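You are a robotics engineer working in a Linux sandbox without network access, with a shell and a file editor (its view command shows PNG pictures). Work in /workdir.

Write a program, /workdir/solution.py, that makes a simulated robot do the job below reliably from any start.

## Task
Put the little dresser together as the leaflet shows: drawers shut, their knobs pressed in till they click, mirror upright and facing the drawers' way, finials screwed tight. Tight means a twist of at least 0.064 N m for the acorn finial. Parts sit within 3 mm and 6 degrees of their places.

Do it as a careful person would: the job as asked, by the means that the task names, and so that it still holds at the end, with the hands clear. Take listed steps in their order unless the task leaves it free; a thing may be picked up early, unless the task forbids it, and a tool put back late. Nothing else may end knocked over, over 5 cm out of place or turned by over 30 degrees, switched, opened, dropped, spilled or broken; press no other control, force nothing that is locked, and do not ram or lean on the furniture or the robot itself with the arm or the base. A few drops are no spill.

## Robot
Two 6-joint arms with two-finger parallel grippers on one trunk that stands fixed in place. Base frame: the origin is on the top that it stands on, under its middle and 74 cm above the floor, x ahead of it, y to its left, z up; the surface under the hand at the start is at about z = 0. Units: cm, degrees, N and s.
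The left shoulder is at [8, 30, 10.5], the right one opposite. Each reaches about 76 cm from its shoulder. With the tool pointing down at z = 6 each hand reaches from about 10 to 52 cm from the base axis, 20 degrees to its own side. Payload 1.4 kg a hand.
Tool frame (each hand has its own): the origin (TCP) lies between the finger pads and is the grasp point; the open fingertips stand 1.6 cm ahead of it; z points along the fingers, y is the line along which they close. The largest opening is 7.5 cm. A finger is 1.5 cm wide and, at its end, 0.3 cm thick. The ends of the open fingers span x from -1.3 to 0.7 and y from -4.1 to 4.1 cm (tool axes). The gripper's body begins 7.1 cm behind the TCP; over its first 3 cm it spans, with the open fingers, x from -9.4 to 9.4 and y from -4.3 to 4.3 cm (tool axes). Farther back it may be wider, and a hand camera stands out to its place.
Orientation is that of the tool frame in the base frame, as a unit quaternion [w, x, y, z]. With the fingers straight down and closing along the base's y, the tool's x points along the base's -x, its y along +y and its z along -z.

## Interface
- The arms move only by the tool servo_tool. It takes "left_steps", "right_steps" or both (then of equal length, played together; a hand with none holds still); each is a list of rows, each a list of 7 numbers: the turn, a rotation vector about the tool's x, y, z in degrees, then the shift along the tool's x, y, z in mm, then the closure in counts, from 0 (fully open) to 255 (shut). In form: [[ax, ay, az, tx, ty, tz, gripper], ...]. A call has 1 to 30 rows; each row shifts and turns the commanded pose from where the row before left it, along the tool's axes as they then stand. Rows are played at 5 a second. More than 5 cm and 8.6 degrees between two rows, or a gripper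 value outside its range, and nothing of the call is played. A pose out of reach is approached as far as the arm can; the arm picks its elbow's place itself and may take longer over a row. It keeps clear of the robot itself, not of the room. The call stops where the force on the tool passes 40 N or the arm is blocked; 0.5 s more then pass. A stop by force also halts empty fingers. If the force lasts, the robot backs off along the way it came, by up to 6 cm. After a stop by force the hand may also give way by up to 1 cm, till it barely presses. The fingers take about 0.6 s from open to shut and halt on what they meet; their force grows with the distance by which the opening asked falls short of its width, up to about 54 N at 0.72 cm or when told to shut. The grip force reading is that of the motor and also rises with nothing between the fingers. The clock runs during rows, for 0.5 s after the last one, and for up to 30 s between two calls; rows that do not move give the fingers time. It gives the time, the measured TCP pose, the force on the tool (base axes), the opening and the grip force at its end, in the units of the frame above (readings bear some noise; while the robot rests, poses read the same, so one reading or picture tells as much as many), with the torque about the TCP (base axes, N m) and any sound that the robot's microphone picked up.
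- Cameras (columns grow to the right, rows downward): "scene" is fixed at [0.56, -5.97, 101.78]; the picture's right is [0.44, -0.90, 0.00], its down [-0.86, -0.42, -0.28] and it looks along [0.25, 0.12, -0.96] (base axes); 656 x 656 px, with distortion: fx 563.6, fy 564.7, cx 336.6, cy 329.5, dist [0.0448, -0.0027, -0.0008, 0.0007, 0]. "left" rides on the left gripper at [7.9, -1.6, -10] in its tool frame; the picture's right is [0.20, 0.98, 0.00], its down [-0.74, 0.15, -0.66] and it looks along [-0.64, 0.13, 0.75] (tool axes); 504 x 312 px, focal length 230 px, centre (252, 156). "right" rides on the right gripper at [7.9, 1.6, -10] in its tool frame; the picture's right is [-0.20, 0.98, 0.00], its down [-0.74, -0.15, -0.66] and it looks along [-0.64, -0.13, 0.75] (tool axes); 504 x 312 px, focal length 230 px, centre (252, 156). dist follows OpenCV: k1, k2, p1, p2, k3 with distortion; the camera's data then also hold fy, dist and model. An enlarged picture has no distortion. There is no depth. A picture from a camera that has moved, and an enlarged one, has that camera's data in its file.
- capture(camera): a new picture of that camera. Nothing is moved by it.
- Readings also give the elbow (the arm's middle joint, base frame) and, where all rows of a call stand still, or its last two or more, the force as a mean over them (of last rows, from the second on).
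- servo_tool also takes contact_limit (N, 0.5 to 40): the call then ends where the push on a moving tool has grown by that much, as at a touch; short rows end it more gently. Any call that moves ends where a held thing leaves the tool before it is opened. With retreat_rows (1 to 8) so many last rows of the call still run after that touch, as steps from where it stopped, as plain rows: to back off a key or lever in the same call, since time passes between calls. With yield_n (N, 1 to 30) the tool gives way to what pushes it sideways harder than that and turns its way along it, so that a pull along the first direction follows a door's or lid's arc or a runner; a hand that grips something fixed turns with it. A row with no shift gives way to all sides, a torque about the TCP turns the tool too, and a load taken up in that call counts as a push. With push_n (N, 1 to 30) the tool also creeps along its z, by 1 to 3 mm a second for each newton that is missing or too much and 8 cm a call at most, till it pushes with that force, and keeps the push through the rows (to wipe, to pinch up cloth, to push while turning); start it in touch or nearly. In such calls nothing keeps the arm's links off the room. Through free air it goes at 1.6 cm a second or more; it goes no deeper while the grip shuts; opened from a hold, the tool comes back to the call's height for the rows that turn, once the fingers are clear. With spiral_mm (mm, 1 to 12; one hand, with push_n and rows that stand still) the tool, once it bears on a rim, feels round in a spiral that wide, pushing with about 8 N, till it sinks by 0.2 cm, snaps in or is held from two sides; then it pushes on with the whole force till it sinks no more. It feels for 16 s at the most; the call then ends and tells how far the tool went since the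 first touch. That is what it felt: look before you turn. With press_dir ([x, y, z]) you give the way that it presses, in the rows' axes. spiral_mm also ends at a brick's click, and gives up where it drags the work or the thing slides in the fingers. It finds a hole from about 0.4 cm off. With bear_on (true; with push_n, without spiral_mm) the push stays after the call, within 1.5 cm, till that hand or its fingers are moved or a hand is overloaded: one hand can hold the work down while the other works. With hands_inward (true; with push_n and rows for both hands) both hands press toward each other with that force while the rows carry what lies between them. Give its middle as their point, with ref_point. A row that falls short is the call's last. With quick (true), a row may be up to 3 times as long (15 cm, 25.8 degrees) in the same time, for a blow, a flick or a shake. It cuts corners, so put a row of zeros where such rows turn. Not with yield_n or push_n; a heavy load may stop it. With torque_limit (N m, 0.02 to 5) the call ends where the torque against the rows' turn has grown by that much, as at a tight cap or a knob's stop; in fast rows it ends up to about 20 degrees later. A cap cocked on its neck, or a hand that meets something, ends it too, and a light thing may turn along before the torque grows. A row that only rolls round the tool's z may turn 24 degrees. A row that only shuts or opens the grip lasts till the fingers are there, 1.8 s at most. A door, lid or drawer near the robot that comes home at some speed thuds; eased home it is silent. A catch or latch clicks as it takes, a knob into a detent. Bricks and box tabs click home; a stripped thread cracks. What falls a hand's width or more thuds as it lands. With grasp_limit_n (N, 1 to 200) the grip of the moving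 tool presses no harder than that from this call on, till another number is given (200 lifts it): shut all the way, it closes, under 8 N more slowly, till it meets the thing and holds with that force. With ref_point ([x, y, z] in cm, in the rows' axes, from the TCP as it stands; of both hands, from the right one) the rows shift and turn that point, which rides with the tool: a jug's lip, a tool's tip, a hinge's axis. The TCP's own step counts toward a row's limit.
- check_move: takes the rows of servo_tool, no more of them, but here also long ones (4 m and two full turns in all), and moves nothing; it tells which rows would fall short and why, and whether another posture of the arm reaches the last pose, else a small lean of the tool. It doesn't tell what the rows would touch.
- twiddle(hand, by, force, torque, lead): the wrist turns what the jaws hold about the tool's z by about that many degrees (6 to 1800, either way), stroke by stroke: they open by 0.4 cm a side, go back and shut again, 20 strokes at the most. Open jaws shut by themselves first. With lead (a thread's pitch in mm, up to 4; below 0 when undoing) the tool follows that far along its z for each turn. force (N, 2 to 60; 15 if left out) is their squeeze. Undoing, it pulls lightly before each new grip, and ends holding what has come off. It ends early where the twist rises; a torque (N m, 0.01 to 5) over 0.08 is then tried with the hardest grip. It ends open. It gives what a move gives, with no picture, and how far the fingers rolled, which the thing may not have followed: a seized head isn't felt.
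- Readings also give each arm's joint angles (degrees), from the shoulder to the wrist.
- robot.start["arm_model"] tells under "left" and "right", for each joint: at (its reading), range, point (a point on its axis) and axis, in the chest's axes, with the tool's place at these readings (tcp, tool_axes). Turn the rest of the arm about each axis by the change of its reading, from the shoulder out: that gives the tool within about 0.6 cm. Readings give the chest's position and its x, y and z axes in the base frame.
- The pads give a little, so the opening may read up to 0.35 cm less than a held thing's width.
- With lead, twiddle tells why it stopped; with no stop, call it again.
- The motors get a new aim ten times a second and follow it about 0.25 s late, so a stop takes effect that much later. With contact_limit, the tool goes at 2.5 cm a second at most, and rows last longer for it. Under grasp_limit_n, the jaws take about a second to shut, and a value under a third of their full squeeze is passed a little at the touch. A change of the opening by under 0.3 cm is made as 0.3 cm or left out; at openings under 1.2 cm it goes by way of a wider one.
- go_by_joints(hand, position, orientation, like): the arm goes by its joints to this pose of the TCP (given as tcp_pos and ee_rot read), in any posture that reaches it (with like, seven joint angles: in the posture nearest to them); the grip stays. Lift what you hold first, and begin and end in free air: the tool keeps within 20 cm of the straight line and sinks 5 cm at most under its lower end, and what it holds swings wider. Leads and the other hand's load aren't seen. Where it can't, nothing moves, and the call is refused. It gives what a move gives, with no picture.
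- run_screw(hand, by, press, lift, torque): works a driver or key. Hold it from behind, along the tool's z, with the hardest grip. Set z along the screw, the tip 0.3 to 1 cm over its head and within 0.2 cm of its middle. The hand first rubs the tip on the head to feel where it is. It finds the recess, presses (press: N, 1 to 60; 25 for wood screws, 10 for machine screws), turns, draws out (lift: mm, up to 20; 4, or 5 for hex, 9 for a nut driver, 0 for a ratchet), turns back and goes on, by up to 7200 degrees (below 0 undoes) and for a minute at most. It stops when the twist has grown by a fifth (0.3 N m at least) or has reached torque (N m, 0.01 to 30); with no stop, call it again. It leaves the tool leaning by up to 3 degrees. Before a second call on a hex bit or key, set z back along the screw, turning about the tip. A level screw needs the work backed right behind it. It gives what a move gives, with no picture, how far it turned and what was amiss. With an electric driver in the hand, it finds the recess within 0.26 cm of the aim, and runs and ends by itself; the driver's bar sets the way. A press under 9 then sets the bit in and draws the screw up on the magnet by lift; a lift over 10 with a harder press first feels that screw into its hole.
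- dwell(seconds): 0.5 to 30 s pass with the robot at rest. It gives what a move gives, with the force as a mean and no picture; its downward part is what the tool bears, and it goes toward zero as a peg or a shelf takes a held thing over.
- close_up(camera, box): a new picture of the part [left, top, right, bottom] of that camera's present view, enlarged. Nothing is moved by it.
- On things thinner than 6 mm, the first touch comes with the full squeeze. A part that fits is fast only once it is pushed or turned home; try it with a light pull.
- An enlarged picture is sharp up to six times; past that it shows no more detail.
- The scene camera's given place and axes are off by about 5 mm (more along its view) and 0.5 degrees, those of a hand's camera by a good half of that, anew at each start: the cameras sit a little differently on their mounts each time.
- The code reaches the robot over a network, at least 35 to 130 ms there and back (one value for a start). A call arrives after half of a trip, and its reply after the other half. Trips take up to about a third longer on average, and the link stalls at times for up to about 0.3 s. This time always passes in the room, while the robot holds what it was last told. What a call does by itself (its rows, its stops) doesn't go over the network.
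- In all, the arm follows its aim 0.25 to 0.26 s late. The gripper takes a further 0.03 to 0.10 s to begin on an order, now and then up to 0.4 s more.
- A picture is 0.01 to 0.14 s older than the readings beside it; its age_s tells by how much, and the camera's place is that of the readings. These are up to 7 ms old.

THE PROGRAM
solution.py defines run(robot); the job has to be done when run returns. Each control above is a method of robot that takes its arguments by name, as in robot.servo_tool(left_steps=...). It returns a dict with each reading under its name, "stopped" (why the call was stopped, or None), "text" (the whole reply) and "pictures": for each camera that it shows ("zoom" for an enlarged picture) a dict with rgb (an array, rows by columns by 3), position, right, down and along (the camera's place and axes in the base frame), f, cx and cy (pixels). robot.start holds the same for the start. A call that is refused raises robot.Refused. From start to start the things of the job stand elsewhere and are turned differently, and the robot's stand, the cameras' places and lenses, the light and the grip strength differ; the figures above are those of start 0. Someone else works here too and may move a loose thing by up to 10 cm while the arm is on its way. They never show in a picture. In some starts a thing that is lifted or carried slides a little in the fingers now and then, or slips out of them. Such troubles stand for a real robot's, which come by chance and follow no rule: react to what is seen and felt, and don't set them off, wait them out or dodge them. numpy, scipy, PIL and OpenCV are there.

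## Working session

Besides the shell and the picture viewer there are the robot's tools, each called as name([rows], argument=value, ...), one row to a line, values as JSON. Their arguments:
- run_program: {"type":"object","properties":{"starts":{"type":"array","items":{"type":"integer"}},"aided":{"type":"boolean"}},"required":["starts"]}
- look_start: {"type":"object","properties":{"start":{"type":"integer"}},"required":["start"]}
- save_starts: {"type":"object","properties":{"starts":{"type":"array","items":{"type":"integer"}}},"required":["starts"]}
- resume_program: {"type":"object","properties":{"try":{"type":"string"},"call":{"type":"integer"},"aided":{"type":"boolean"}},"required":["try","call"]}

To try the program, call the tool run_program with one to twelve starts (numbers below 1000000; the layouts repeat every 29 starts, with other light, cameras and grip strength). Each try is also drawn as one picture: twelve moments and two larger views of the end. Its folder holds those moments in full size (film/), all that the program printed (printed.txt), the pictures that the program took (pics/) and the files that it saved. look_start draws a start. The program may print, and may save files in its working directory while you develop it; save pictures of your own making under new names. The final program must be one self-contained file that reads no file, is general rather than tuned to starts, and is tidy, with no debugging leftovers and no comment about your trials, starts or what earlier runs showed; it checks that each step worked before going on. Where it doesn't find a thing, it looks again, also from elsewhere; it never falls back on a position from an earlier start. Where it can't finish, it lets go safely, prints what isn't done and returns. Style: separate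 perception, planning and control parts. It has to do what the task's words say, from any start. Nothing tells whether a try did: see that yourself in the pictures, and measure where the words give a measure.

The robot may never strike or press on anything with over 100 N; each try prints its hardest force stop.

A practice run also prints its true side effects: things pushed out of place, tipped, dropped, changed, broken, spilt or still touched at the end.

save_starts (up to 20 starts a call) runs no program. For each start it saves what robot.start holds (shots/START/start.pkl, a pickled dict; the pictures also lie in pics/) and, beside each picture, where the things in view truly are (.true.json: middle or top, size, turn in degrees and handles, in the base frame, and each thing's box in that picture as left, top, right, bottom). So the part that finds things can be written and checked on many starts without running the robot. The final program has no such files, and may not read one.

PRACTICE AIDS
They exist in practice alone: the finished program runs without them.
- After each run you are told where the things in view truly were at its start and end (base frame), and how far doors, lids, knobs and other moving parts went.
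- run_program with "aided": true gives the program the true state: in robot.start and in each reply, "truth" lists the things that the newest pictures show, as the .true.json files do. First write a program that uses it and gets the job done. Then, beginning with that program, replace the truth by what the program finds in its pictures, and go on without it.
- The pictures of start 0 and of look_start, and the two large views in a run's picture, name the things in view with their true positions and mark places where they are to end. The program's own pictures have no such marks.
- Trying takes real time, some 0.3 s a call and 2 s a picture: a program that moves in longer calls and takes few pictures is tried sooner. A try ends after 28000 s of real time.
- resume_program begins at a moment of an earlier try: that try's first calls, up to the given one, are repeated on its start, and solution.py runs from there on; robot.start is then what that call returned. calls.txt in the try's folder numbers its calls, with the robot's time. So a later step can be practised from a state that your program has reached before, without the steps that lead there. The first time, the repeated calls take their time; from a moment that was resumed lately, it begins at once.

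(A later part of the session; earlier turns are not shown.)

```bash
cd /workdir; wc -l src/*.py; ls dev; ls runs | tail -20
```

```text
    15 src/00_head.py
   179 src/10_geom.py
    95 src/20_shapes.py
    96 src/25_kit.py
   385 src/30_vision.py
   200 src/35_bench.py
   314 src/40_plan.py
   213 src/45_planner.py
   325 src/50_control.py
   196 src/55_skills.py
   107 src/60_job.py
  2125 total
D.json
ba.py
ba2.py
base.py
build.py
e1.py
e2.py
e3.py
ed.py
harness.py
j0.pkl
j16.pkl
kin.py
lg.sh
lib.py
m.png
m2.png
mock.py
models0.py
mont.py
ov.py
src_old
t1.py
t10.py
t11.py
t12.py
t13.py
t14.py
t15.py
t16.py
t17.py
t18.py
t2.py
t3.py
t4.py
t5.py
t6.py
t7.py
t8.py
t9.py
x1.py
x2.py
x3.py
x4.py
y1.py
008_start16
009_start0
009_start16
010_start0
010_start16
011_start0
012_start0
012_start7
013_start0
014_start0
015_start0
016_start0
017_start0
018_start0
018_start13
018_start5
019_start0
019_start13
019_start5
020_start0
```

```bash
cd /workdir; cat src/00_head.py src/10_geom.py src/20_shapes.py src/25_kit.py
```

```text
"""Assembles the little dresser with two arms.

The file has five parts: geometry (shapes of the kit and of the robot), perception (fitting those shapes to
pictures), planning (kinematics, clearances, paths), control (moving a soft arm exactly) and the job itself.
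Lengths are in cm and angles in degrees unless a name says otherwise. Poses are 4 x 4 matrices.
"""
import contextlib
import itertools
import re

import cv2
import numpy as np
from scipy.linalg import block_diag
from scipy.spatial.transform import Rotation


# ======================================================================================================
# Geometry: poses and shapes
# ======================================================================================================

EX, EY, EZ = np.eye(3)


def unit(v):
    v = np.asarray(v, float)
    return v / np.maximum(np.linalg.norm(v, axis=-1, keepdims=True), 1e-12)


def norm(v):
    return float(np.linalg.norm(v))


def wrap(angle):
    return (angle + 180.0) % 360.0 - 180.0


def rotation(vector):
    """Rotation matrix of a rotation vector in radians."""
    return cv2.Rodrigues(np.asarray(vector, float))[0]


def rotvec(matrix):
    """Rotation vector, in radians, of a rotation matrix."""
    return Rotation.from_matrix(matrix[:3, :3]).as_rotvec()


def pose(position=(0, 0, 0), axes=None):
    result = np.eye(4)
    result[:3, 3] = position
    if axes is not None:
        result[:3, :3] = axes
    return result


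def shift(x=0.0, y=0.0, z=0.0):
    return pose((x, y, z))


def turn(axis, degrees):
    return pose(axes=rotation(unit(axis) * np.radians(degrees)))


def turn_about(point, axis, degrees):
    return pose(point) @ turn(axis, degrees) @ pose(-np.asarray(point, float))


def flat(x, y, z, yaw):
    return shift(x, y, z) @ turn(EZ, yaw)


def inverse(frame):
    return pose(-frame[:3, :3].T @ frame[:3, 3], frame[:3, :3].T)


def apply(frame, points):
    return np.asarray(points, float) @ frame[:3, :3].T + frame[:3, 3]


def yaw_of(frame):
    return float(np.degrees(np.arctan2(frame[1, 0], frame[0, 0])))


def angle_between(a, b):
    return float(np.degrees(np.arccos(np.clip(unit(a) @ unit(b), -1, 1))))


def difference(a, b):
    """Shift and rotation vector (radians) that lead from pose a to pose b, in a's axes."""
    step = inverse(a) @ b
    return np.r_[step[:3, 3], rotvec(step)]


def displaced(frame, step):
    return frame @ pose(step[:3], rotation(step[3:]))


def distance(a, b):
    """How far apart two poses are, in cm and in degrees."""
    step = difference(a, b)
    return norm(step[:3]), float(np.degrees(norm(step[3:])))


def blend(a, b, share):
    return displaced(a, difference(a, b) * share)


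TEAL, CREAM, WOOD, BRASS, FELT, STEEL, GLASS, DARK, CORK, UNKNOWN = range(10)


class Solid:
    """A convex piece spanned by two rings of corners."""

    def __init__(self, ring_a, ring_b, material, smooth=False):
        a, b = np.asarray(ring_a, float), np.asarray(ring_b, float)
        self.corners, self.material = np.vstack([a, b]), material
        middle = self.corners.mean(0)
        a_next, b_next = np.roll(a, -1, 0), np.roll(b, -1, 0)
        caps = [np.cross(r - r.mean(0), np.roll(r, -1, 0) - r.mean(0)).sum(0) for r in (a, b)]
        normals = unit(np.vstack([np.cross(b_next - a, b - a_next), caps]))
        on_face = np.vstack([(a + b + a_next + b_next) / 4, a.mean(0), b.mean(0)])
        normals *= np.sign(np.sum(normals * (on_face - middle), 1))[:, None]
        self.planes = np.c_[normals, np.sum(normals * on_face, 1)]
        sides, count = normals[:-2], len(a)
        self.edges = np.stack([np.vstack([a, b, a]), np.vstack([a_next, b_next, b]),
                               np.vstack([sides, sides, sides]),
                               np.vstack([[normals[-2]] * count, [normals[-1]] * count, np.roll(sides, 1, 0)])], 1)
        self.creased = np.full(3 * count, not smooth)


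def prism(outline, axis, start, end, material):
    """A convex outline drawn out along the axis 0, 1 or 2."""
    return [Solid(*(np.insert(np.asarray(outline, float), axis, level, 1) for level in (start, end)), material)]


def box(xs, ys, zs, material):
    return prism([(xs[0], ys[0]), (xs[1], ys[0]), (xs[1], ys[1]), (xs[0], ys[1])], 2, zs[0], zs[1], material)


def walls(outer_x, outer_y, inner_x, inner_y, zs, material):
    """A block with a rectangular hole through it."""
    return (box((outer_x[0], inner_x[0]), outer_y, zs, material) + box((inner_x[1], outer_x[1]), outer_y, zs, material)
            + box(inner_x, (outer_y[0], inner_y[0]), zs, material) + box(inner_x, (inner_y[1], outer_y[1]), zs, material))


def lathe(profile, material, frame=np.eye(4), sides=16, smooth=False):
    """A turned piece from pairs of radius and height along the frame's z. A smooth one shows its silhouette only."""
    angles = np.arange(sides) * 2 * np.pi / sides
    circle = np.c_[np.cos(angles), np.sin(angles)] * (1 + (np.pi / sides) ** 2 / 3)
    rings = [apply(frame, np.c_[circle * radius, np.full(sides, height)]) for radius, height in profile]
    return [Solid(rings[i], rings[i + 1], material, smooth) for i in range(len(rings) - 1)
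            if profile[i][1] != profile[i + 1][1]]


def span(half, middle=0.0):
    return middle - half, middle + half


class Shape:
    """A set of convex pieces, laid out for casting rays and for finding edges."""

    def __init__(self, solids):
        self.solids = solids
        self.corners = np.vstack([s.corners for s in solids])
        self.edges = np.vstack([s.edges for s in solids])
        self.creased = np.concatenate([s.creased for s in solids])
        self.materials = np.array([s.material for s in solids])
        self.planes = np.tile([0.0, 0.0, 0.0, 1e3], (len(solids), max(len(s.planes) for s in solids), 1))
        for planes, solid in zip(self.planes, solids):
            planes[:len(solid.planes)] = solid.planes
        self.low = np.array([s.corners.min(0) for s in solids])
        self.high = np.array([s.corners.max(0) for s in solids])
        self.middle = (self.low.min(0) + self.high.max(0)) / 2
        self.radius = float(np.linalg.norm(self.corners - self.middle, axis=1).max())

    def cast(self, origin, rays):
        """Distance along each unit ray to the first hit, with that face's material and normal."""
        depth, material, normal = np.full(len(rays), np.inf), np.full(len(rays), UNKNOWN), np.zeros((len(rays), 3))
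        offset = self.middle - origin
        near = np.flatnonzero(offset @ offset - np.maximum(rays @ offset, 0) ** 2 < self.radius ** 2)
        centres, radii = (self.low + self.high) / 2 - origin, np.linalg.norm(self.high - self.low, axis=1) / 2
        ray, piece = np.nonzero(np.sum(centres ** 2, 1) - (rays[near] @ centres.T) ** 2 < radii ** 2)
        if not len(ray):
            return depth, material, normal
        ray = near[ray]
        slope = np.einsum('pkc,pc->pk', self.planes[piece, :, :3], rays[ray])
        reach = (self.planes[:, :, 3] - self.planes[:, :, :3] @ origin)[piece] / np.where(np.abs(slope) < 1e-9, 1e-9, slope)
        entries = np.where(slope <= -1e-9, reach, -np.inf)
        face, entry = entries.argmax(1), entries.max(1)
        hits = np.flatnonzero((entry < np.where(slope > -1e-9, reach, np.inf).min(1)) & (entry > 0))
        hits = hits[np.argsort(-entry[hits])]
        depth[ray[hits]], material[ray[hits]] = entry[hits], self.materials[piece[hits]]
        normal[ray[hits]] = self.planes[piece[hits], face[hits], :3]
        return depth, material, normal



# Every part has x to the side, y to the back and z up as it sits in the dresser; knobs have z along their pin.

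def chest_shape():
    depth, body = span(5.635), (-5.635, 5.31)
    pieces = walls(span(7.9), depth, span(6.055), span(0.45, 2.07), (6.6, 7.4), TEAL) + box(span(11.39), depth, (6.08, 6.6), TEAL)
    pieces += box(span(10.99), body, (1.21, 1.92), TEAL) + box(span(10.99), (4.8, 5.31), (1.92, 6.08), TEAL)
    for xs in ((-10.99, -10.215), span(0.385), (10.215, 10.99)):
        pieces += box(xs, body, (1.92, 6.08), TEAL)
    for x, xs in ((-8.8, (-11.39, -7.9)), (8.8, (7.9, 11.39))):
        hole = span(0.627, x), span(0.627, 2.07)
        pieces += walls(xs, depth, *hole, (6.6, 7.4), TEAL) + walls(span(1.48, x), span(1.48, 2.07), *hole, (7.4, 8.59), TEAL)
    return Shape(pieces)


def drawer_shape():
    pieces = box(span(5.19), (-0.99, 0), span(2.31), CREAM)
    for side in (-1, 1):
        wall = np.array([(4.33, 0), (4.83, 0), (4.83, 9.29), (4.655, 9.63), (4.33, 9.63)]) * (side, 1)
        pieces += prism(wall, 2, -1.97, 1.92, WOOD)
    pieces += box(span(4.33), (0, 0.5), (-1.97, 1.92), WOOD) + box(span(4.33), (9.12, 9.63), (-1.97, 1.57), WOOD)
    pieces += box(span(4.33), (0.5, 9.12), (-1.97, -1.48), FELT)
    return Shape(pieces + lathe([(0.325, 0), (0.325, 4e-3)], DARK, shift(0, -0.99, 0.1) @ turn(EX, 90), 12))


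def knob_shape():
    return Shape(lathe([(0.45, -2.28), (1.0, -2.01), (1.0, -1.01), (0.48, -0.71), (0.46, -0.39), (0.66, -0.2), (0.66, 0),
                        (0.27, 0), (0.27, 0.73), (0.18, 0.88)], BRASS))


def rail_shape():
    pieces, angles = [], np.linspace(0, np.pi, 9)
    for start, end, top in ((-6.0, -4.02, 3.0), (-4.02, -1.56, 3.2), (-1.56, 1.56, 3.5), (1.56, 4.02, 3.2), (4.02, 6.0, 3.0)):
        arc = np.c_[(start + end) / 2 + (end - start) / 2 * np.cos(angles), 1.83 + (top - 1.83) * np.sin(angles)]
        pieces += prism(np.vstack([[(end, 0)], arc, [(start, 0)]]), 1, -0.4, 0.4, CREAM)
    return Shape(pieces)


def post_shape():
    pieces = box(span(0.6), span(0.6), (0, 2.03), WOOD)
    for heights in ((2.03, 4.12), (10.25, 14.45)):
        pieces += box(span(0.79), span(0.79), heights, TEAL)
    pieces += lathe([(0.78, 4.12), (0.48, 4.63), (0.77, 5.42), (0.81, 5.73), (0.7, 7.09), (0.51, 9.3), (0.71, 9.64),
                     (0.53, 9.99), (0.58, 10.25)], TEAL, sides=12, smooth=True)
    pieces += lathe([(0.3, 14.45), (0.3, 15.37), (0.2, 15.5)], STEEL, sides=12)
    pieces += box((0.79, 1.8), span(0.66), (11.25, 11.5), BRASS)
    for side in (-1, 1):
        cheek = np.array([(0.37, 11.5), (0.66, 11.5), (0.75, 12.85), (0.55, 12.85), (0.37, 12.45)]) * (side, 1)
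        pieces += prism(cheek, 0, 0.79, 1.8, BRASS)
    return Shape(pieces)


def mirror_shape():
    def arch(inset):
        angles = np.linspace(0, np.pi, 15)
        top = np.c_[(6.7 - inset) * np.cos(angles), 10.15 + (14.4 - 10.15 - inset) * np.sin(angles)]
        return np.vstack([[(6.7 - inset, inset)], top, [(inset - 6.7, inset)]])

    outer, inner = arch(0), arch(1.18)
    pieces = prism(outer, 1, 0.19, 0.6, WOOD) + prism(inner, 1, -0.03, 0.19, GLASS)
    for i in range(len(outer)):
        pieces += prism([outer[i - 1], outer[i], inner[i], inner[i - 1]], 1, -0.58, 0.19, CREAM)
    for side in (-1, 1):
        pieces += lathe([(0.26, 6.7), (0.26, 7.9)], BRASS, shift(0, -0.04, 7.78) @ turn(EY, 90 * side), 12)
    return Shape(pieces)


def finial_shape():
    return Shape(lathe([(0.9, 0), (0.89, 0.13), (0.68, 0.6), (0.91, 1.23), (1.22, 1.59), (1.17, 2.41), (0.79, 3.01),
                        (0.19, 3.4)], CREAM, smooth=True))


def board_shape():
    pieces = box(span(36.0), span(15.0), (0, 0.6), CORK) + box((14.95, 27.0), (-11.5, -7.5), (0.6, 2.38), WOOD)
    for side in (-1, 1):
        pieces += box(span(5.0, 23.5), (-2.5 + side * 0.51, -2.5 + side * 1.48), (0.6, 1.38), WOOD)
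        pieces += box(span(5.0, 23.5), (5.5 + side * 0.67, 5.5 + side * 1.66), (0.6, 2.77), WOOD)
    for y in (0, 8):
        pieces += box(span(1.3, -31.5), span(1.6, y - 8.4), (0.6, 1.39), WOOD)
        for side in (-1, 1):
            pieces += box((side * 0.7 - 31.5, side * 0.95 - 31.5), span(1.52, y - 8.4), (1.39, 1.61), WOOD)
    return Shape(pieces)


def finger_shape(gap):
    """Both fingers and the gripper's body, in the tool's frame."""
    pieces = []
    for side in (-1, 1):
        rings = [[(front, side * (gap / 2 + inner), z), (front, side * (gap / 2 + outer), z),
                  (back, side * (gap / 2 + outer), z), (back, side * (gap / 2 + inner), z)]
                 for z, front, back, inner, outer in ((1.65, 0.5, -0.71, 0.02, 0.31), (-0.94, 0.58, -2.82, 0.06, 0.68),
                                                      (-5.73, 0.54, -6.72, 0.38, 2.69))]
        pieces += [Solid(rings[0], rings[1], DARK), Solid(rings[1], rings[2], DARK)]
    return Shape(pieces + box((-9.4, 0.7), span(4.6), (-8.0, -4.9), UNKNOWN))


class Kind:
    """One sort of part.

    Holds are (point, closing axis, width, cost) in its frame; a turned part can be spun about its z to suit them.
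    Attitudes are the poses in which it may lie, with its middle over the origin of a level top."""

    def __init__(self, name, shape, colour, holds=(), attitudes=(), turned=False, foot=None):
        self.name, self.shape, self.colour, self.turned = name, shape, colour, turned
        self.boxes = np.stack([shape.low, shape.high], 1)
        if foot is not None:
            self.boxes = np.vstack([self.boxes, [foot]])
        lattice = np.vstack([np.stack(np.meshgrid(*(np.linspace(a, b, int((b - a) / 1.5) + 2) for a, b in zip(*corners))),
                                      -1).reshape(-1, 3) for corners in self.boxes])
        if turned:
            lattice = shape.corners
        lattice = lattice[np.unique(np.round(lattice / 0.5), axis=0, return_index=True)[1]]
        self.beads = np.c_[lattice, np.zeros(len(lattice))]
        self.attitudes = [self._lying(attitude) for attitude in attitudes]
        self.grips = [Grip(np.array(point, float), sign * axis, angle, depth, width, cost)
                      for point, axis, width, cost in holds for sign in ((1,) if turned else (1, -1))
                      for angle in range(0, 360, 5) for depth in (0.3, 0.7, 1.0, 1.25)]

    def _lying(self, attitude):
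        middle = apply(attitude, self.shape.middle)
        return shift(-middle[0], -middle[1], -apply(attitude, self.beads[:, :3])[:, 2].min()) @ attitude


class Grip:
    """A pose of the tool in a part's frame. The hold's point lies between the pads, by depth ahead of the TCP."""

    def __init__(self, point, axis, angle, depth, width, cost):
        self.point, self.axis, self.width, self.cost = point, axis, width, cost + 0.5 * depth
        self.tool = pose(point, np.c_[np.cross(axis, -EZ), axis, -EZ]) @ turn(EY, angle) @ shift(0.15, 0, -depth)


UPRIGHT = np.eye(4)
BOARD = Kind('board', board_shape(), CORK)
CHEST = Kind('chest', chest_shape(), TEAL, [((x, 2.07, 8.35), axis, 2.96, 0) for x in (-8.8, 8.8) for axis in (EX, EY)],
             [UPRIGHT], foot=((-10.5, -5.0, 0), (10.5, 5.0, 1.22)))
DRAWER = Kind('drawer', drawer_shape(), FELT, [((0, -0.25, 0.7), EY, 1.5, 0)], [turn(EX, -1.6)])
KNOB = Kind('knob', knob_shape(), BRASS, [((0, 0, -1.5), EY, 2.0, 0)], [turn(EX, 90)], turned=True)
RAIL = Kind('rail', rail_shape(), CREAM, [((0, 0, 2.6), EY, 0.8, 0)], [UPRIGHT, turn(EX, 90)])
POST = Kind('post', post_shape(), TEAL, [((0, 0, 11.6), EY, 1.58, 0)], [turn(EX, 90), turn(EX, -90), turn(EY, -90)])
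MIRROR = Kind('mirror', mirror_shape(), CREAM, [((0, 0, 13.6), EY, 1.18, 0)], [turn(EX, 90), turn(EX, -90)])
FINIAL = Kind('finial', finial_shape(), CREAM, [((0, 0, 2.0), EY, 2.4, 0)], [turn(EX, 85), turn(EX, 122), UPRIGHT], turned=True)

BOARD_TOP, CHEST_TOP = 0.6, 7.4

# How the kit is laid out in the holders of its board, with the play that each holder leaves (cm, degrees).
KIT = [(DRAWER, shift(-20.5, y, 2.82) @ turn(EX, -1.6) @ shift(y=-4.3), (0.3, 0.3, 0.02), (0.2, 0.1, 1.5)) for y in (-7.1, 6.4)]
KIT += [(KNOB, shift(-31.5, y, 2.39) @ turn(EX, -90), (0.1, 0.02, 0.2), (1.0, 3.0, 0)) for y in (1.0, -7.0)]
KIT += [(RAIL, shift(23.5, -2.5, BOARD_TOP), (0.2, 0.08, 0.02), (3.0, 0.1, 0.7))]
KIT += [(POST, flat(x, -9.5, BOARD_TOP, yaw), (0.1, 0.1, 0.03), (4.0, 4.0, 3.0)) for x, yaw in ((17.5, 0), (24.5, 180))]
KIT += [(MIRROR, shift(23.5, 5.5, BOARD_TOP), (0.2, 0.08, 0.02), (2.0, 0.1, 0.7))]


class Seat:
    """Where a part belongs on another one.

    It goes in along an axis, first touches at the point mouth (both in its own frame) and then has depth to go.
    Once in by catch, it has surely found the opening. In place, it has some play (cm, degrees) about that point.
    The bias is a small displacement about that point which helps it in."""

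    def __init__(self, part, base, local, axis, mouth, depth, catch, play, bias=np.eye(4)):
        self.part, self.base, self.local, self.depth, self.catch, self.play = part, base, local, depth, catch, play
        self.axis, self.mouth = np.array(axis, float), np.array(mouth, float)
        self.bias = pose(mouth) @ bias @ pose(-self.mouth)

    def pose(self, short=0.0):
        """The part's pose when it still has so far to go."""
        return self.base.pose @ self.local @ pose(-short * self.axis)

    @property
    def way_in(self):
        return self.pose()[:3, :3] @ self.axis

    @property
    def entry(self):
        return apply(self.pose(self.depth), self.mouth)

    def landmarks(self, room=0.0):
        """Points round the part's leading end, just before it enters."""
        corners = self.part.shape.corners
        leading = corners[np.abs((corners - self.mouth) @ self.axis) < 0.3]
        leading = np.array(list(itertools.product(*zip(leading.min(0) - room, leading.max(0) + room))))
        return apply(self.pose(self.depth + 0.5), leading)

    def short(self):
        """How far the part still has to go."""
        return float((apply(self.pose(), self.mouth) - apply(self.part.pose, self.mouth)) @ self.way_in)

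    def aside(self):
        """How far the part's leading end lies beside its line, as a vector."""
        return apply(self.part.pose, self.mouth) - apply(self.pose(self.short()), self.mouth)
```

```bash
cd /workdir; cat src/30_vision.py
```

```text
# ======================================================================================================
# Perception: finding shapes in pictures and fitting their edges
# ======================================================================================================

# Looks of each material: log brightness beside the board's cork, log red over green, log blue over green.
LOOKS = np.array([(-0.1, -0.37, 0.02), (0.48, 0.09, -0.12), (0.21, 0.19, -0.29), (-0.1, 0.24, -0.72),
                  (-0.35, 0.55, 0.06), (0.3, 0.03, -0.03), (0.0, 0.0, 0.0), (-0.8, 0.02, -0.02),
                  (0.0, 0.26, -0.28), (0.24, 0.04, -0.03)], np.float32)
LOOK_SPREADS = np.array([(0.4, 0.12, 0.06), (0.2, 0.035, 0.045), (0.22, 0.04, 0.055), (0.4, 0.08, 0.16),
                         (0.3, 0.1, 0.07), (9, 9, 9), (9, 9, 9), (0.4, 0.05, 0.05),
                         (0.16, 0.04, 0.045), (0.3, 0.035, 0.04)], np.float32)


def twist_matrix(frame):
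    """Turns a small step along and about a frame's axes into the step of the frame that it is given in."""
    result = np.zeros((6, 6))
    result[:3, :3] = result[3:, 3:] = frame[:3, :3]
    result[:3, 3:] = np.cross(frame[:3, 3], frame[:3, :3].T).T
    return result


class Node:
    """A frame whose pose is estimated: a hand, a camera or a part. A child rides with its parent."""

    def __init__(self, name, local=np.eye(4), shape=None, parent=None):
        self.name, self.shape, self.parent = name, shape, parent
        self.local, self.cov = local.copy(), np.zeros((6, 6))

    @property
    def pose(self):
        return self.local if self.parent is None else self.parent.pose @ self.local

    def chain(self):
        return [self] + (self.parent.chain() if self.parent else [])

    def place(self, frame):
        self.local = frame.copy() if self.parent is None else inverse(self.parent.pose) @ frame

    def doubt(self, cm, degrees, about=None):
        """Sets how unsure the pose is, along and about the axes of a frame (by default its own)."""
        spread = np.r_[np.broadcast_to(cm, 3), np.radians(np.broadcast_to(degrees, 3))]
        root = (np.eye(6) if about is None else twist_matrix(inverse(self.pose) @ about)) * spread
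        self.cov = root @ root.T


def camera_pose(picture):
    axes = np.c_[picture['right'], picture['down'], picture['along']]
    return pose(picture['position'], Rotation.from_matrix(axes).as_matrix())


class View:
    """A picture with its lens. The camera's node has x to the right, y down and z along the view.

    Screens are spheres that may hide things: the robot's arms."""

    def __init__(self, picture, camera, screens=np.zeros((0, 4))):
        self.camera, self.screens, self.rgb = camera, screens, np.ascontiguousarray(picture['rgb'])
        self.focal = np.array([picture['f'], picture.get('fy', picture['f'])], float)
        self.centre = np.array([picture['cx'], picture['cy']], float) - 0.5
        if picture.get('dist') is not None:
            lens = np.array([[self.focal[0], 0, self.centre[0]], [0, self.focal[1], self.centre[1]], [0, 0, 1]])
            self.rgb = cv2.undistort(self.rgb, lens, np.asarray(picture['dist'], float))
        self.size = np.array(self.rgb.shape[1::-1])
        smooth = cv2.GaussianBlur(self.rgb.astype(np.float32), (0, 0), 0.7)
        logs = np.log(smooth + 12)
        self.looks = np.dstack([np.log(smooth @ np.float32([0.3, 0.59, 0.11]) + 20),
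                                logs[..., 0] - logs[..., 1], logs[..., 2] - logs[..., 1]]).astype(np.float32)

    def project(self, points):
        """Pixels and depths of points in the base frame."""
        local = apply(inverse(self.camera.pose), points)
        return local[..., :2] / np.maximum(local[..., 2:], 1e-3) * self.focal + self.centre, local[..., 2]

    def rays(self, pixels):
        plane = (np.asarray(pixels, float) - self.centre) / self.focal
        return unit(np.concatenate([plane, np.ones_like(plane[..., :1])], -1) @ self.camera.pose[:3, :3].T)

    def inside(self, pixels, border=0):
        return np.all((pixels >= border) & (pixels <= self.size - 1 - border), -1)

    def sample(self, pixels):
        pixels = np.asarray(pixels, np.float32)
        return cv2.remap(self.looks, pixels[..., 0], pixels[..., 1], cv2.INTER_LINEAR, borderMode=cv2.BORDER_REPLICATE)

    def likeness(self):
        """For each pixel, the chance of each material. The cork, where it shows, sets the exposure and the cast."""
        pixels = self.looks[::4, ::4].reshape(-1, 3)
        cork = pixels[np.abs(pixels[:, 1:] - LOOKS[CORK, 1:]).max(1) < 0.09]
        cast_of_light = np.median(cork, 0) - LOOKS[CORK] if len(cork) > 0.03 * len(pixels) else (4.85, 0, 0)
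        offs = (self.looks[:, :, None] - np.float32(cast_of_light) - LOOKS) / LOOK_SPREADS
        chances = (1 + np.sum(offs ** 2, 3) / 5) ** -4 / np.sqrt(LOOK_SPREADS.prod(1))
        return chances / (chances.sum(2, keepdims=True) + 0.01)


def cast(nodes, eye, rays):
    """What rays meet first among the nodes: distance, index of the node, material and normal."""
    depth, owner = np.full(len(rays), 1e3), np.full(len(rays), -1)
    material, normal = np.full(len(rays), UNKNOWN), np.zeros((len(rays), 3))
    for index, node in enumerate(nodes):
        frame = node.pose
        far, stuff, face = node.shape.cast(apply(inverse(frame), eye), rays @ frame[:3, :3])
        first = far < depth
        depth[first], owner[first], material[first] = far[first], index, stuff[first]
        normal[first] = face[first] @ frame[:3, :3].T
    return depth, owner, material, normal


def screened(spheres, eye, rays):
    """Distance along each ray to the first of the spheres that it passes through."""
    centres = spheres[:, :3] - eye
    along = rays @ centres.T
    inside = (np.sum(centres ** 2, 1) - along ** 2 < spheres[:, 3] ** 2) & (along > spheres[:, 3])
    return np.where(inside, along, 1e3).min(1, initial=1e3)


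class Outline:
    """Points on the edges of one part that a view should show, with the change of looks across each."""

    def __init__(self, view, node, scene, spacing=4.0, most=300):
        self.view, self.node = view, node
        frame, eye = node.pose, view.camera.pose[:3, 3]
        edges = node.shape.edges
        front = np.einsum('nkc,nc->nk', edges[:, 2:], apply(inverse(frame), eye) - edges[:, 0]) > 0
        rim = front[:, 0] != front[:, 1]
        crease = node.shape.creased & (np.sum(edges[:, 2] * edges[:, 3], 1) < 0.87) & front.all(1)
        ends = apply(frame, edges[:, :2])
        pixels, depths = view.project(ends)
        far = np.maximum(np.linalg.norm(ends.mean(1) - eye, axis=1), 8)
        lengths = np.where(depths.min(1) > 2, np.linalg.norm(pixels[:, 1] - pixels[:, 0], axis=1), 1e9)
        lengths = np.minimum(lengths, 1.5 * np.linalg.norm(ends[:, 1] - ends[:, 0], axis=1) * view.focal[0] / far)
        lengths *= (rim | crease) & (depths.max(1) > 2)
        total = np.r_[0, np.cumsum(lengths)]
        marks = np.arange(spacing / 2, total[-1], spacing)
        self.edge = np.searchsorted(total, marks) - 1
        self.share = (marks - total[self.edge]) / lengths[self.edge]
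        self.points = edges[self.edge, 0] + self.share[:, None] * (edges[self.edge, 1] - edges[self.edge, 0])
        self.tangents = unit(edges[self.edge, 1] - edges[self.edge, 0])
        self.change = self.known = np.zeros(len(marks))
        pixels, depths = view.project(apply(frame, self.points))
        self._keep(np.flatnonzero(view.inside(pixels, 3) & (depths > 2)), 3 * most)
        if len(self.points):
            self._keep(self._telling(scene, eye), most)
        self.anchor, self.normals = self.in_picture()

    def _keep(self, chosen, most):
        chosen = chosen[np.linspace(0, len(chosen) - 1, min(len(chosen), most)).astype(int)]
        for name in ('edge', 'share', 'points', 'tangents', 'change', 'known'):
            setattr(self, name, getattr(self, name)[chosen])

    def _telling(self, scene, eye):
        """Casts rays to both sides of each point and gives the points that are seen and whose sides differ."""
        world = apply(self.node.pose, self.points)
        pixels, normals = self.in_picture()
        offsets = np.array([-0.25, 0.25, -1.6, 1.6])
        rays = self.view.rays(pixels[None] + offsets[:, None, None] * normals[None]).reshape(-1, 3)
        depth, owner, material, normal = cast(scene, eye, rays)
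        depth, owner, material = (a.reshape(4, -1) for a in (depth, owner, material))
        normal = normal.reshape(4, -1, 3)
        far = np.linalg.norm(world - eye, axis=1)
        slack = 0.03 + 2.5 * far / self.view.focal[0]
        own = owner == scene.index(self.node)
        seen = (own[:2] & (np.abs(depth[:2] - far) < 3 * slack)).any(0) & (depth[:2] > far - 3 * slack).all(0)
        seen &= screened(self.view.screens, eye, rays[:len(far)]) > far
        jump = np.abs(depth[0] - depth[1]) > 2 * slack
        differs = jump | (material[0] != material[1]) | (np.sum(normal[0] * normal[1], 1) < 0.8)
        clear = (own[2:] | (depth[2:] > far - 4 * slack)).all(0)
        looks = LOOKS[material[2:]]
        looks[..., 0] += 0.45 * (np.clip(normal[2:, :, 2], -0.5, 1) - 1)
        self.change = looks[1] - looks[0]
        self.known = ~np.isin(material[2:], (UNKNOWN, GLASS, STEEL)).any(0)
        return np.flatnonzero(seen & differs & clear)

    def in_picture(self):
        """Pixels of the points and the unit normals of their edges."""
        frame = self.node.pose
        pixels = self.view.project(apply(frame, self.points))[0]
        along = unit(self.view.project(apply(frame, self.points + 0.01 * self.tangents))[0] - pixels)
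        return pixels, np.c_[-along[:, 1], along[:, 0]]

    def strengths(self, reach):
        """For steps from -reach to reach across each point, how well the picture agrees with the edge expected."""
        line = self.anchor[:, None] + np.arange(-reach - 1, reach + 2)[None, :, None] * self.normals[:, None]
        along = np.c_[self.normals[:, 1], -self.normals[:, 0]][:, None]
        profile = sum(self.view.sample(line + k * along) for k in (-1.5, 0, 1.5)) / 3
        slope, known = (profile[:, 2:] - profile[:, :-2]) / 2, self.known[:, None]
        tint, expected = self.change[:, None, 1:], self.change[:, None, 0]
        size = np.linalg.norm(tint, axis=2)
        hue = np.sum(slope[..., 1:] * tint, 2) / np.maximum(size, 1e-6)
        light = np.where(known & (np.abs(expected) > 0.3) & (slope[..., 0] * expected < 0), 0.35, 1) * np.abs(slope[..., 0])
        tinted = np.clip(hue / (0.04 * size + 1e-6), 0.15, 1) * np.hypot(light, np.maximum(hue, 0))
        plain = np.hypot(light, 0.6 * np.linalg.norm(slope[..., 1:], axis=2))
        return np.where(known & (size > 0.2), tinted, plain) * self.view.inside(line[:, 1:-1], 1)

    def peaks(self, reach):
        """Where the strengths peak (pixels off each point) and how far each peak is to be trusted."""
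        strength = self.strengths(reach + 1)
        left, mid, right = strength[:, :-2], strength[:, 1:-1], strength[:, 2:]
        peaks = np.where((mid > left) & (mid >= right), mid, 0)
        places = np.arange(-reach, reach + 1) + 0.5 * (left - right) / np.minimum(left - 2 * mid + right, -1e-9) * (peaks > 0)
        nearby = cv2.dilate(peaks, np.ones((1, 9)))
        return places, peaks ** 2 / (peaks ** 2 + 0.025 ** 2) * (0.4 + 0.6 * peaks / np.maximum(nearby, 1e-6))

    def search(self, reach):
        self.found, self.trust = self.peaks(reach)
        self.grain = 0.8 + 0.012 * self.view.focal[0] / np.median(self.view.project(apply(self.node.pose, self.points))[1])

    def misfit(self, width):
        """Distance (pixels) from each point to its likeliest edge, and the weight that it deserves."""
        moved = np.sum((self.view.project(apply(self.node.pose, self.points))[0] - self.anchor) * self.normals, 1)
        gaps = self.found - moved[:, None]
        weights = self.trust / (1 + (gaps / (width * self.grain)) ** 2) ** 2
        best = weights.argmax(1)[:, None]
        return np.take_along_axis(gaps, best, 1)[:, 0], np.take_along_axis(weights, best, 1)[:, 0]

    def jacobian(self, free):
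        """Motion of each point across its edge for small steps of the free nodes."""
        camera = self.view.camera.pose
        world = apply(self.node.pose, self.points)
        local = apply(inverse(camera), world)
        across = self.normals * self.view.focal / local[:, 2:]
        pull = np.c_[across, -np.sum(across * local[:, :2], 1) / local[:, 2]] @ camera[:3, :3].T
        result = np.zeros((len(world), 6 * len(free)))
        for index, node in enumerate(free):
            sign = (node in self.node.chain()) - (node in self.view.camera.chain())
            if sign:
                frame = node.pose
                result[:, 6 * index:6 * index + 6] = sign * np.c_[pull @ frame[:3, :3],
                                                                  np.cross(world - frame[:3, 3], pull) @ frame[:3, :3]]
        return result


class Fit:
    """Moves free nodes so that the edges of parts lie on the pictures' edges.

    Each node's covariance holds it near the pose that it had when the fit was set up."""

    def __init__(self, free, scene):
        self.free, self.scene = list(free), scene
        self.priors = [node.local.copy() for node in free]
        self.cov = block_diag(*[node.cov + 1e-9 * np.eye(6) for node in free])
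        self.held = np.linalg.inv(self.cov)
        self.outlines = []

    def undo(self):
        for node, prior in zip(self.free, self.priors):
            node.local = prior.copy()

    def cov_of(self, node):
        start = 6 * self.free.index(node)
        return self.cov[start:start + 6, start:start + 6]

    def _outlines(self, pairs, most):
        outlines = (Outline(view, node, self.scene, most=most if node in self.free else most // 2) for view, node in pairs)
        return [outline for outline in outlines if len(outline.points) > 5]

    def _step(self, step):
        for index, node in enumerate(self.free):
            node.local = displaced(node.local, step[6 * index:6 * index + 6])

    def hunt(self, pairs, nodes=None):
        """Tries many poses of some free nodes, as far off as their doubt allows, and goes to the best."""
        nodes = nodes or self.free
        random, reach = np.random.default_rng(0), 50
        root = np.linalg.cholesky(np.linalg.inv(self.held))
        root = root[:, np.repeat([node in nodes for node in self.free], 6)]
        for scale in (1.0, 0.35):
            outlines = self._outlines(pairs, 160)
            if not outlines:
                return
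            motion = np.vstack([outline.jacobian(self.free) for outline in outlines]) @ root
            _, sizes, axes = np.linalg.svd(motion / np.sqrt(len(motion)), full_matrices=False)
            if sizes[0] * scale < 1.2:
                return
            sizes, axes = sizes[sizes > 0.4], axes[sizes > 0.4]
            motion = (motion @ axes.T).astype(np.float32)
            trust = np.vstack([outline.peaks(reach)[1] for outline in outlines]).astype(np.float32)
            tries = np.vstack([np.zeros(len(sizes)), random.normal(0, 1.2 * scale, (2000, len(sizes)))])
            for blur in np.geomspace(np.clip(sizes[0] * scale / 5, 1, 4), 0.8, 7):
                table = cv2.GaussianBlur(trust, (25, 1), blur) * blur * 2.5
                table = np.pad(np.minimum(table, 1), ((0, 0), (1, 1)))
                places = np.clip(np.rint(tries.astype(np.float32) @ motion.T).astype(int) + reach + 1, 0, 2 * reach + 2)
                scores = table[np.arange(len(table)), places].mean(1) - 0.003 * np.sum(tries ** 2, 1)
                best = tries[np.argsort(-scores)[:25]]
                noise = random.normal(size=(600, len(sizes))) * np.minimum(0.6 * scale, 1.2 * blur / sizes)
                tries = np.vstack([best, np.tile(best, (24, 1)) + noise])
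            self._step(root @ axes.T @ best[0])
            if np.abs(motion @ best[0]).mean() < 3:
                return

    def refine(self, pairs, widths=(3.0, 1.8)):
        """Least squares on the nearest edges."""
        for widest in widths:
            self.outlines = self._outlines(pairs, 320)
            for outline in self.outlines:
                outline.search(10)
            for width in np.geomspace(widest, 1.0, 5):
                information = self.held.copy()
                pull = -self.held @ np.concatenate([difference(p, node.local) for p, node in zip(self.priors, self.free)])
                for outline in self.outlines:
                    gaps, weights = outline.misfit(width)
                    jacobian = outline.jacobian(self.free)
                    weighted = jacobian.T * weights / (2.0 * outline.grain) ** 2
                    information += weighted @ jacobian
                    pull += weighted @ gaps
                self._step(np.linalg.solve(information, pull))
        self.cov = np.linalg.inv(information)

    def evidence(self, node=None):
        """The share of a part's outline that was found in the pictures, and the number of points on it."""
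        weights = [outline.misfit(2.0)[1] for outline in self.outlines if node in (None, outline.node)]
        weights = np.concatenate(weights + [np.zeros(0)])
        return float(weights.sum() / max(len(weights), 1)), len(weights)


class ColourMap:
    """A view's materials, with what the known parts hide or explain."""

    STEP = 3

    def __init__(self, view, scene):
        self.view, self.chances = view, view.likeness()
        grid = np.stack(np.meshgrid(*(np.arange(1, size + 1, self.STEP) for size in view.size)), -1)
        eye, rays = view.camera.pose[:3, 3], view.rays(grid).reshape(-1, 3)
        depth, _, material, _ = cast(scene, eye, rays)
        depth = np.where(material == GLASS, 0, np.minimum(depth, screened(view.screens, eye, rays)))
        self.depth, self.material = depth.reshape(grid.shape[:2]), material.reshape(grid.shape[:2])

    def vote(self, points, materials):
        """The chance of the given material at each point, and whether the picture can tell."""
        pixels, depths = self.view.project(points)
        usable = self.view.inside(pixels) & (depths > 3)
        u, v = np.moveaxis(np.where(usable[..., None], np.rint(pixels), 0).astype(int), -1, 0)
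        far = np.linalg.norm(points - self.view.camera.pose[:3, 3], axis=-1)
        cell = v // self.STEP, u // self.STEP
        return self.chances[v, u, materials], usable & (self.depth[cell] > far - 1.5) & (self.material[cell] != materials)

    def samples(self, shape, frame, count):
        """Points that a shape at this pose shows, with their materials, and points just beside it."""
        eye, middle = self.view.camera.pose[:3, 3], apply(frame, shape.middle)
        ahead = unit(middle - eye)
        across = unit(np.cross(ahead, (0.3, 0.1, 0.9)))
        across = np.array([across, np.cross(ahead, across)])
        corners = apply(frame, shape.corners) - eye
        flat_corners = corners @ across.T / np.maximum(corners @ ahead, 3)[:, None]
        low, high = flat_corners.min(0), flat_corners.max(0)
        step = np.sqrt(np.prod(high - low)) / count
        grid = np.stack(np.meshgrid(*(np.arange(a - 2 * step, b + 2.5 * step, step) for a, b in zip(low, high))), -1)
        rays = unit(ahead + grid.reshape(-1, 2) @ across)
        depth, _, material, _ = cast([Node('', frame, shape)], eye, rays)
        hit = depth < 1e3
        beside = (cv2.dilate(hit.reshape(grid.shape[:2]).astype(np.uint8), np.ones((3, 3))).ravel() > 0) & ~hit
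        nearest = cv2.erode(depth.reshape(grid.shape[:2]), np.ones((3, 3))).ravel()
        hit &= ~np.isin(material, (GLASS, STEEL, DARK))
        return eye + rays[hit] * depth[hit, None], material[hit], eye + rays[beside] * nearest[beside, None]

    def match(self, shape, colour, frame, shifts, count):
        """How well the colours agree with the shape at a pose, for each of some shifts."""
        inner, materials, outer = self.samples(shape, frame, count)
        chance, usable = self.vote(inner + shifts[:, None], materials)
        score = np.sum(usable * (chance - 0.3), 1) / max(len(inner), 1)
        chance, usable = self.vote(outer + shifts[:, None], colour)
        return score - 0.6 * np.sum(usable * (chance - 0.2), 1) / max(len(outer), 1)


def likely_poses(maps, shape, colour, attitudes, spots, count=12, most=4):
    """The poses, each an attitude shifted to one of the spots, that the colours speak for most."""
    found, size = [], shape.radius
    if not len(spots):
        return []
    tiles = np.unique(np.floor(spots[:, :2] / max(8.0, size)), axis=0, return_inverse=True)[1].ravel()
    for tile in range(tiles.max() + 1):
        near = spots[tiles == tile]
        middle = near.mean(0)
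        seeing = [m for m in maps if m.view.inside(m.view.project(middle)[0], -200) and m.view.project(middle)[1] > 3]
        for attitude in attitudes if seeing else []:
            scores = sum(m.match(shape, colour, pose(middle) @ attitude, near - middle, count) for m in seeing)
            found.append((float(scores.max()), pose(near[scores.argmax()]) @ attitude))
    result = []
    for score, frame in sorted(found, key=lambda entry: -entry[0]):
        apart = [(norm(apply(frame, shape.middle) - apply(other, shape.middle)), distance(frame, other)[1]) for _, other in result]
        if len(result) < most and score > 0.1 and all(cm > 0.5 * size or degrees > 35 for cm, degrees in apart):
            result.append((score, frame))
    return result
```

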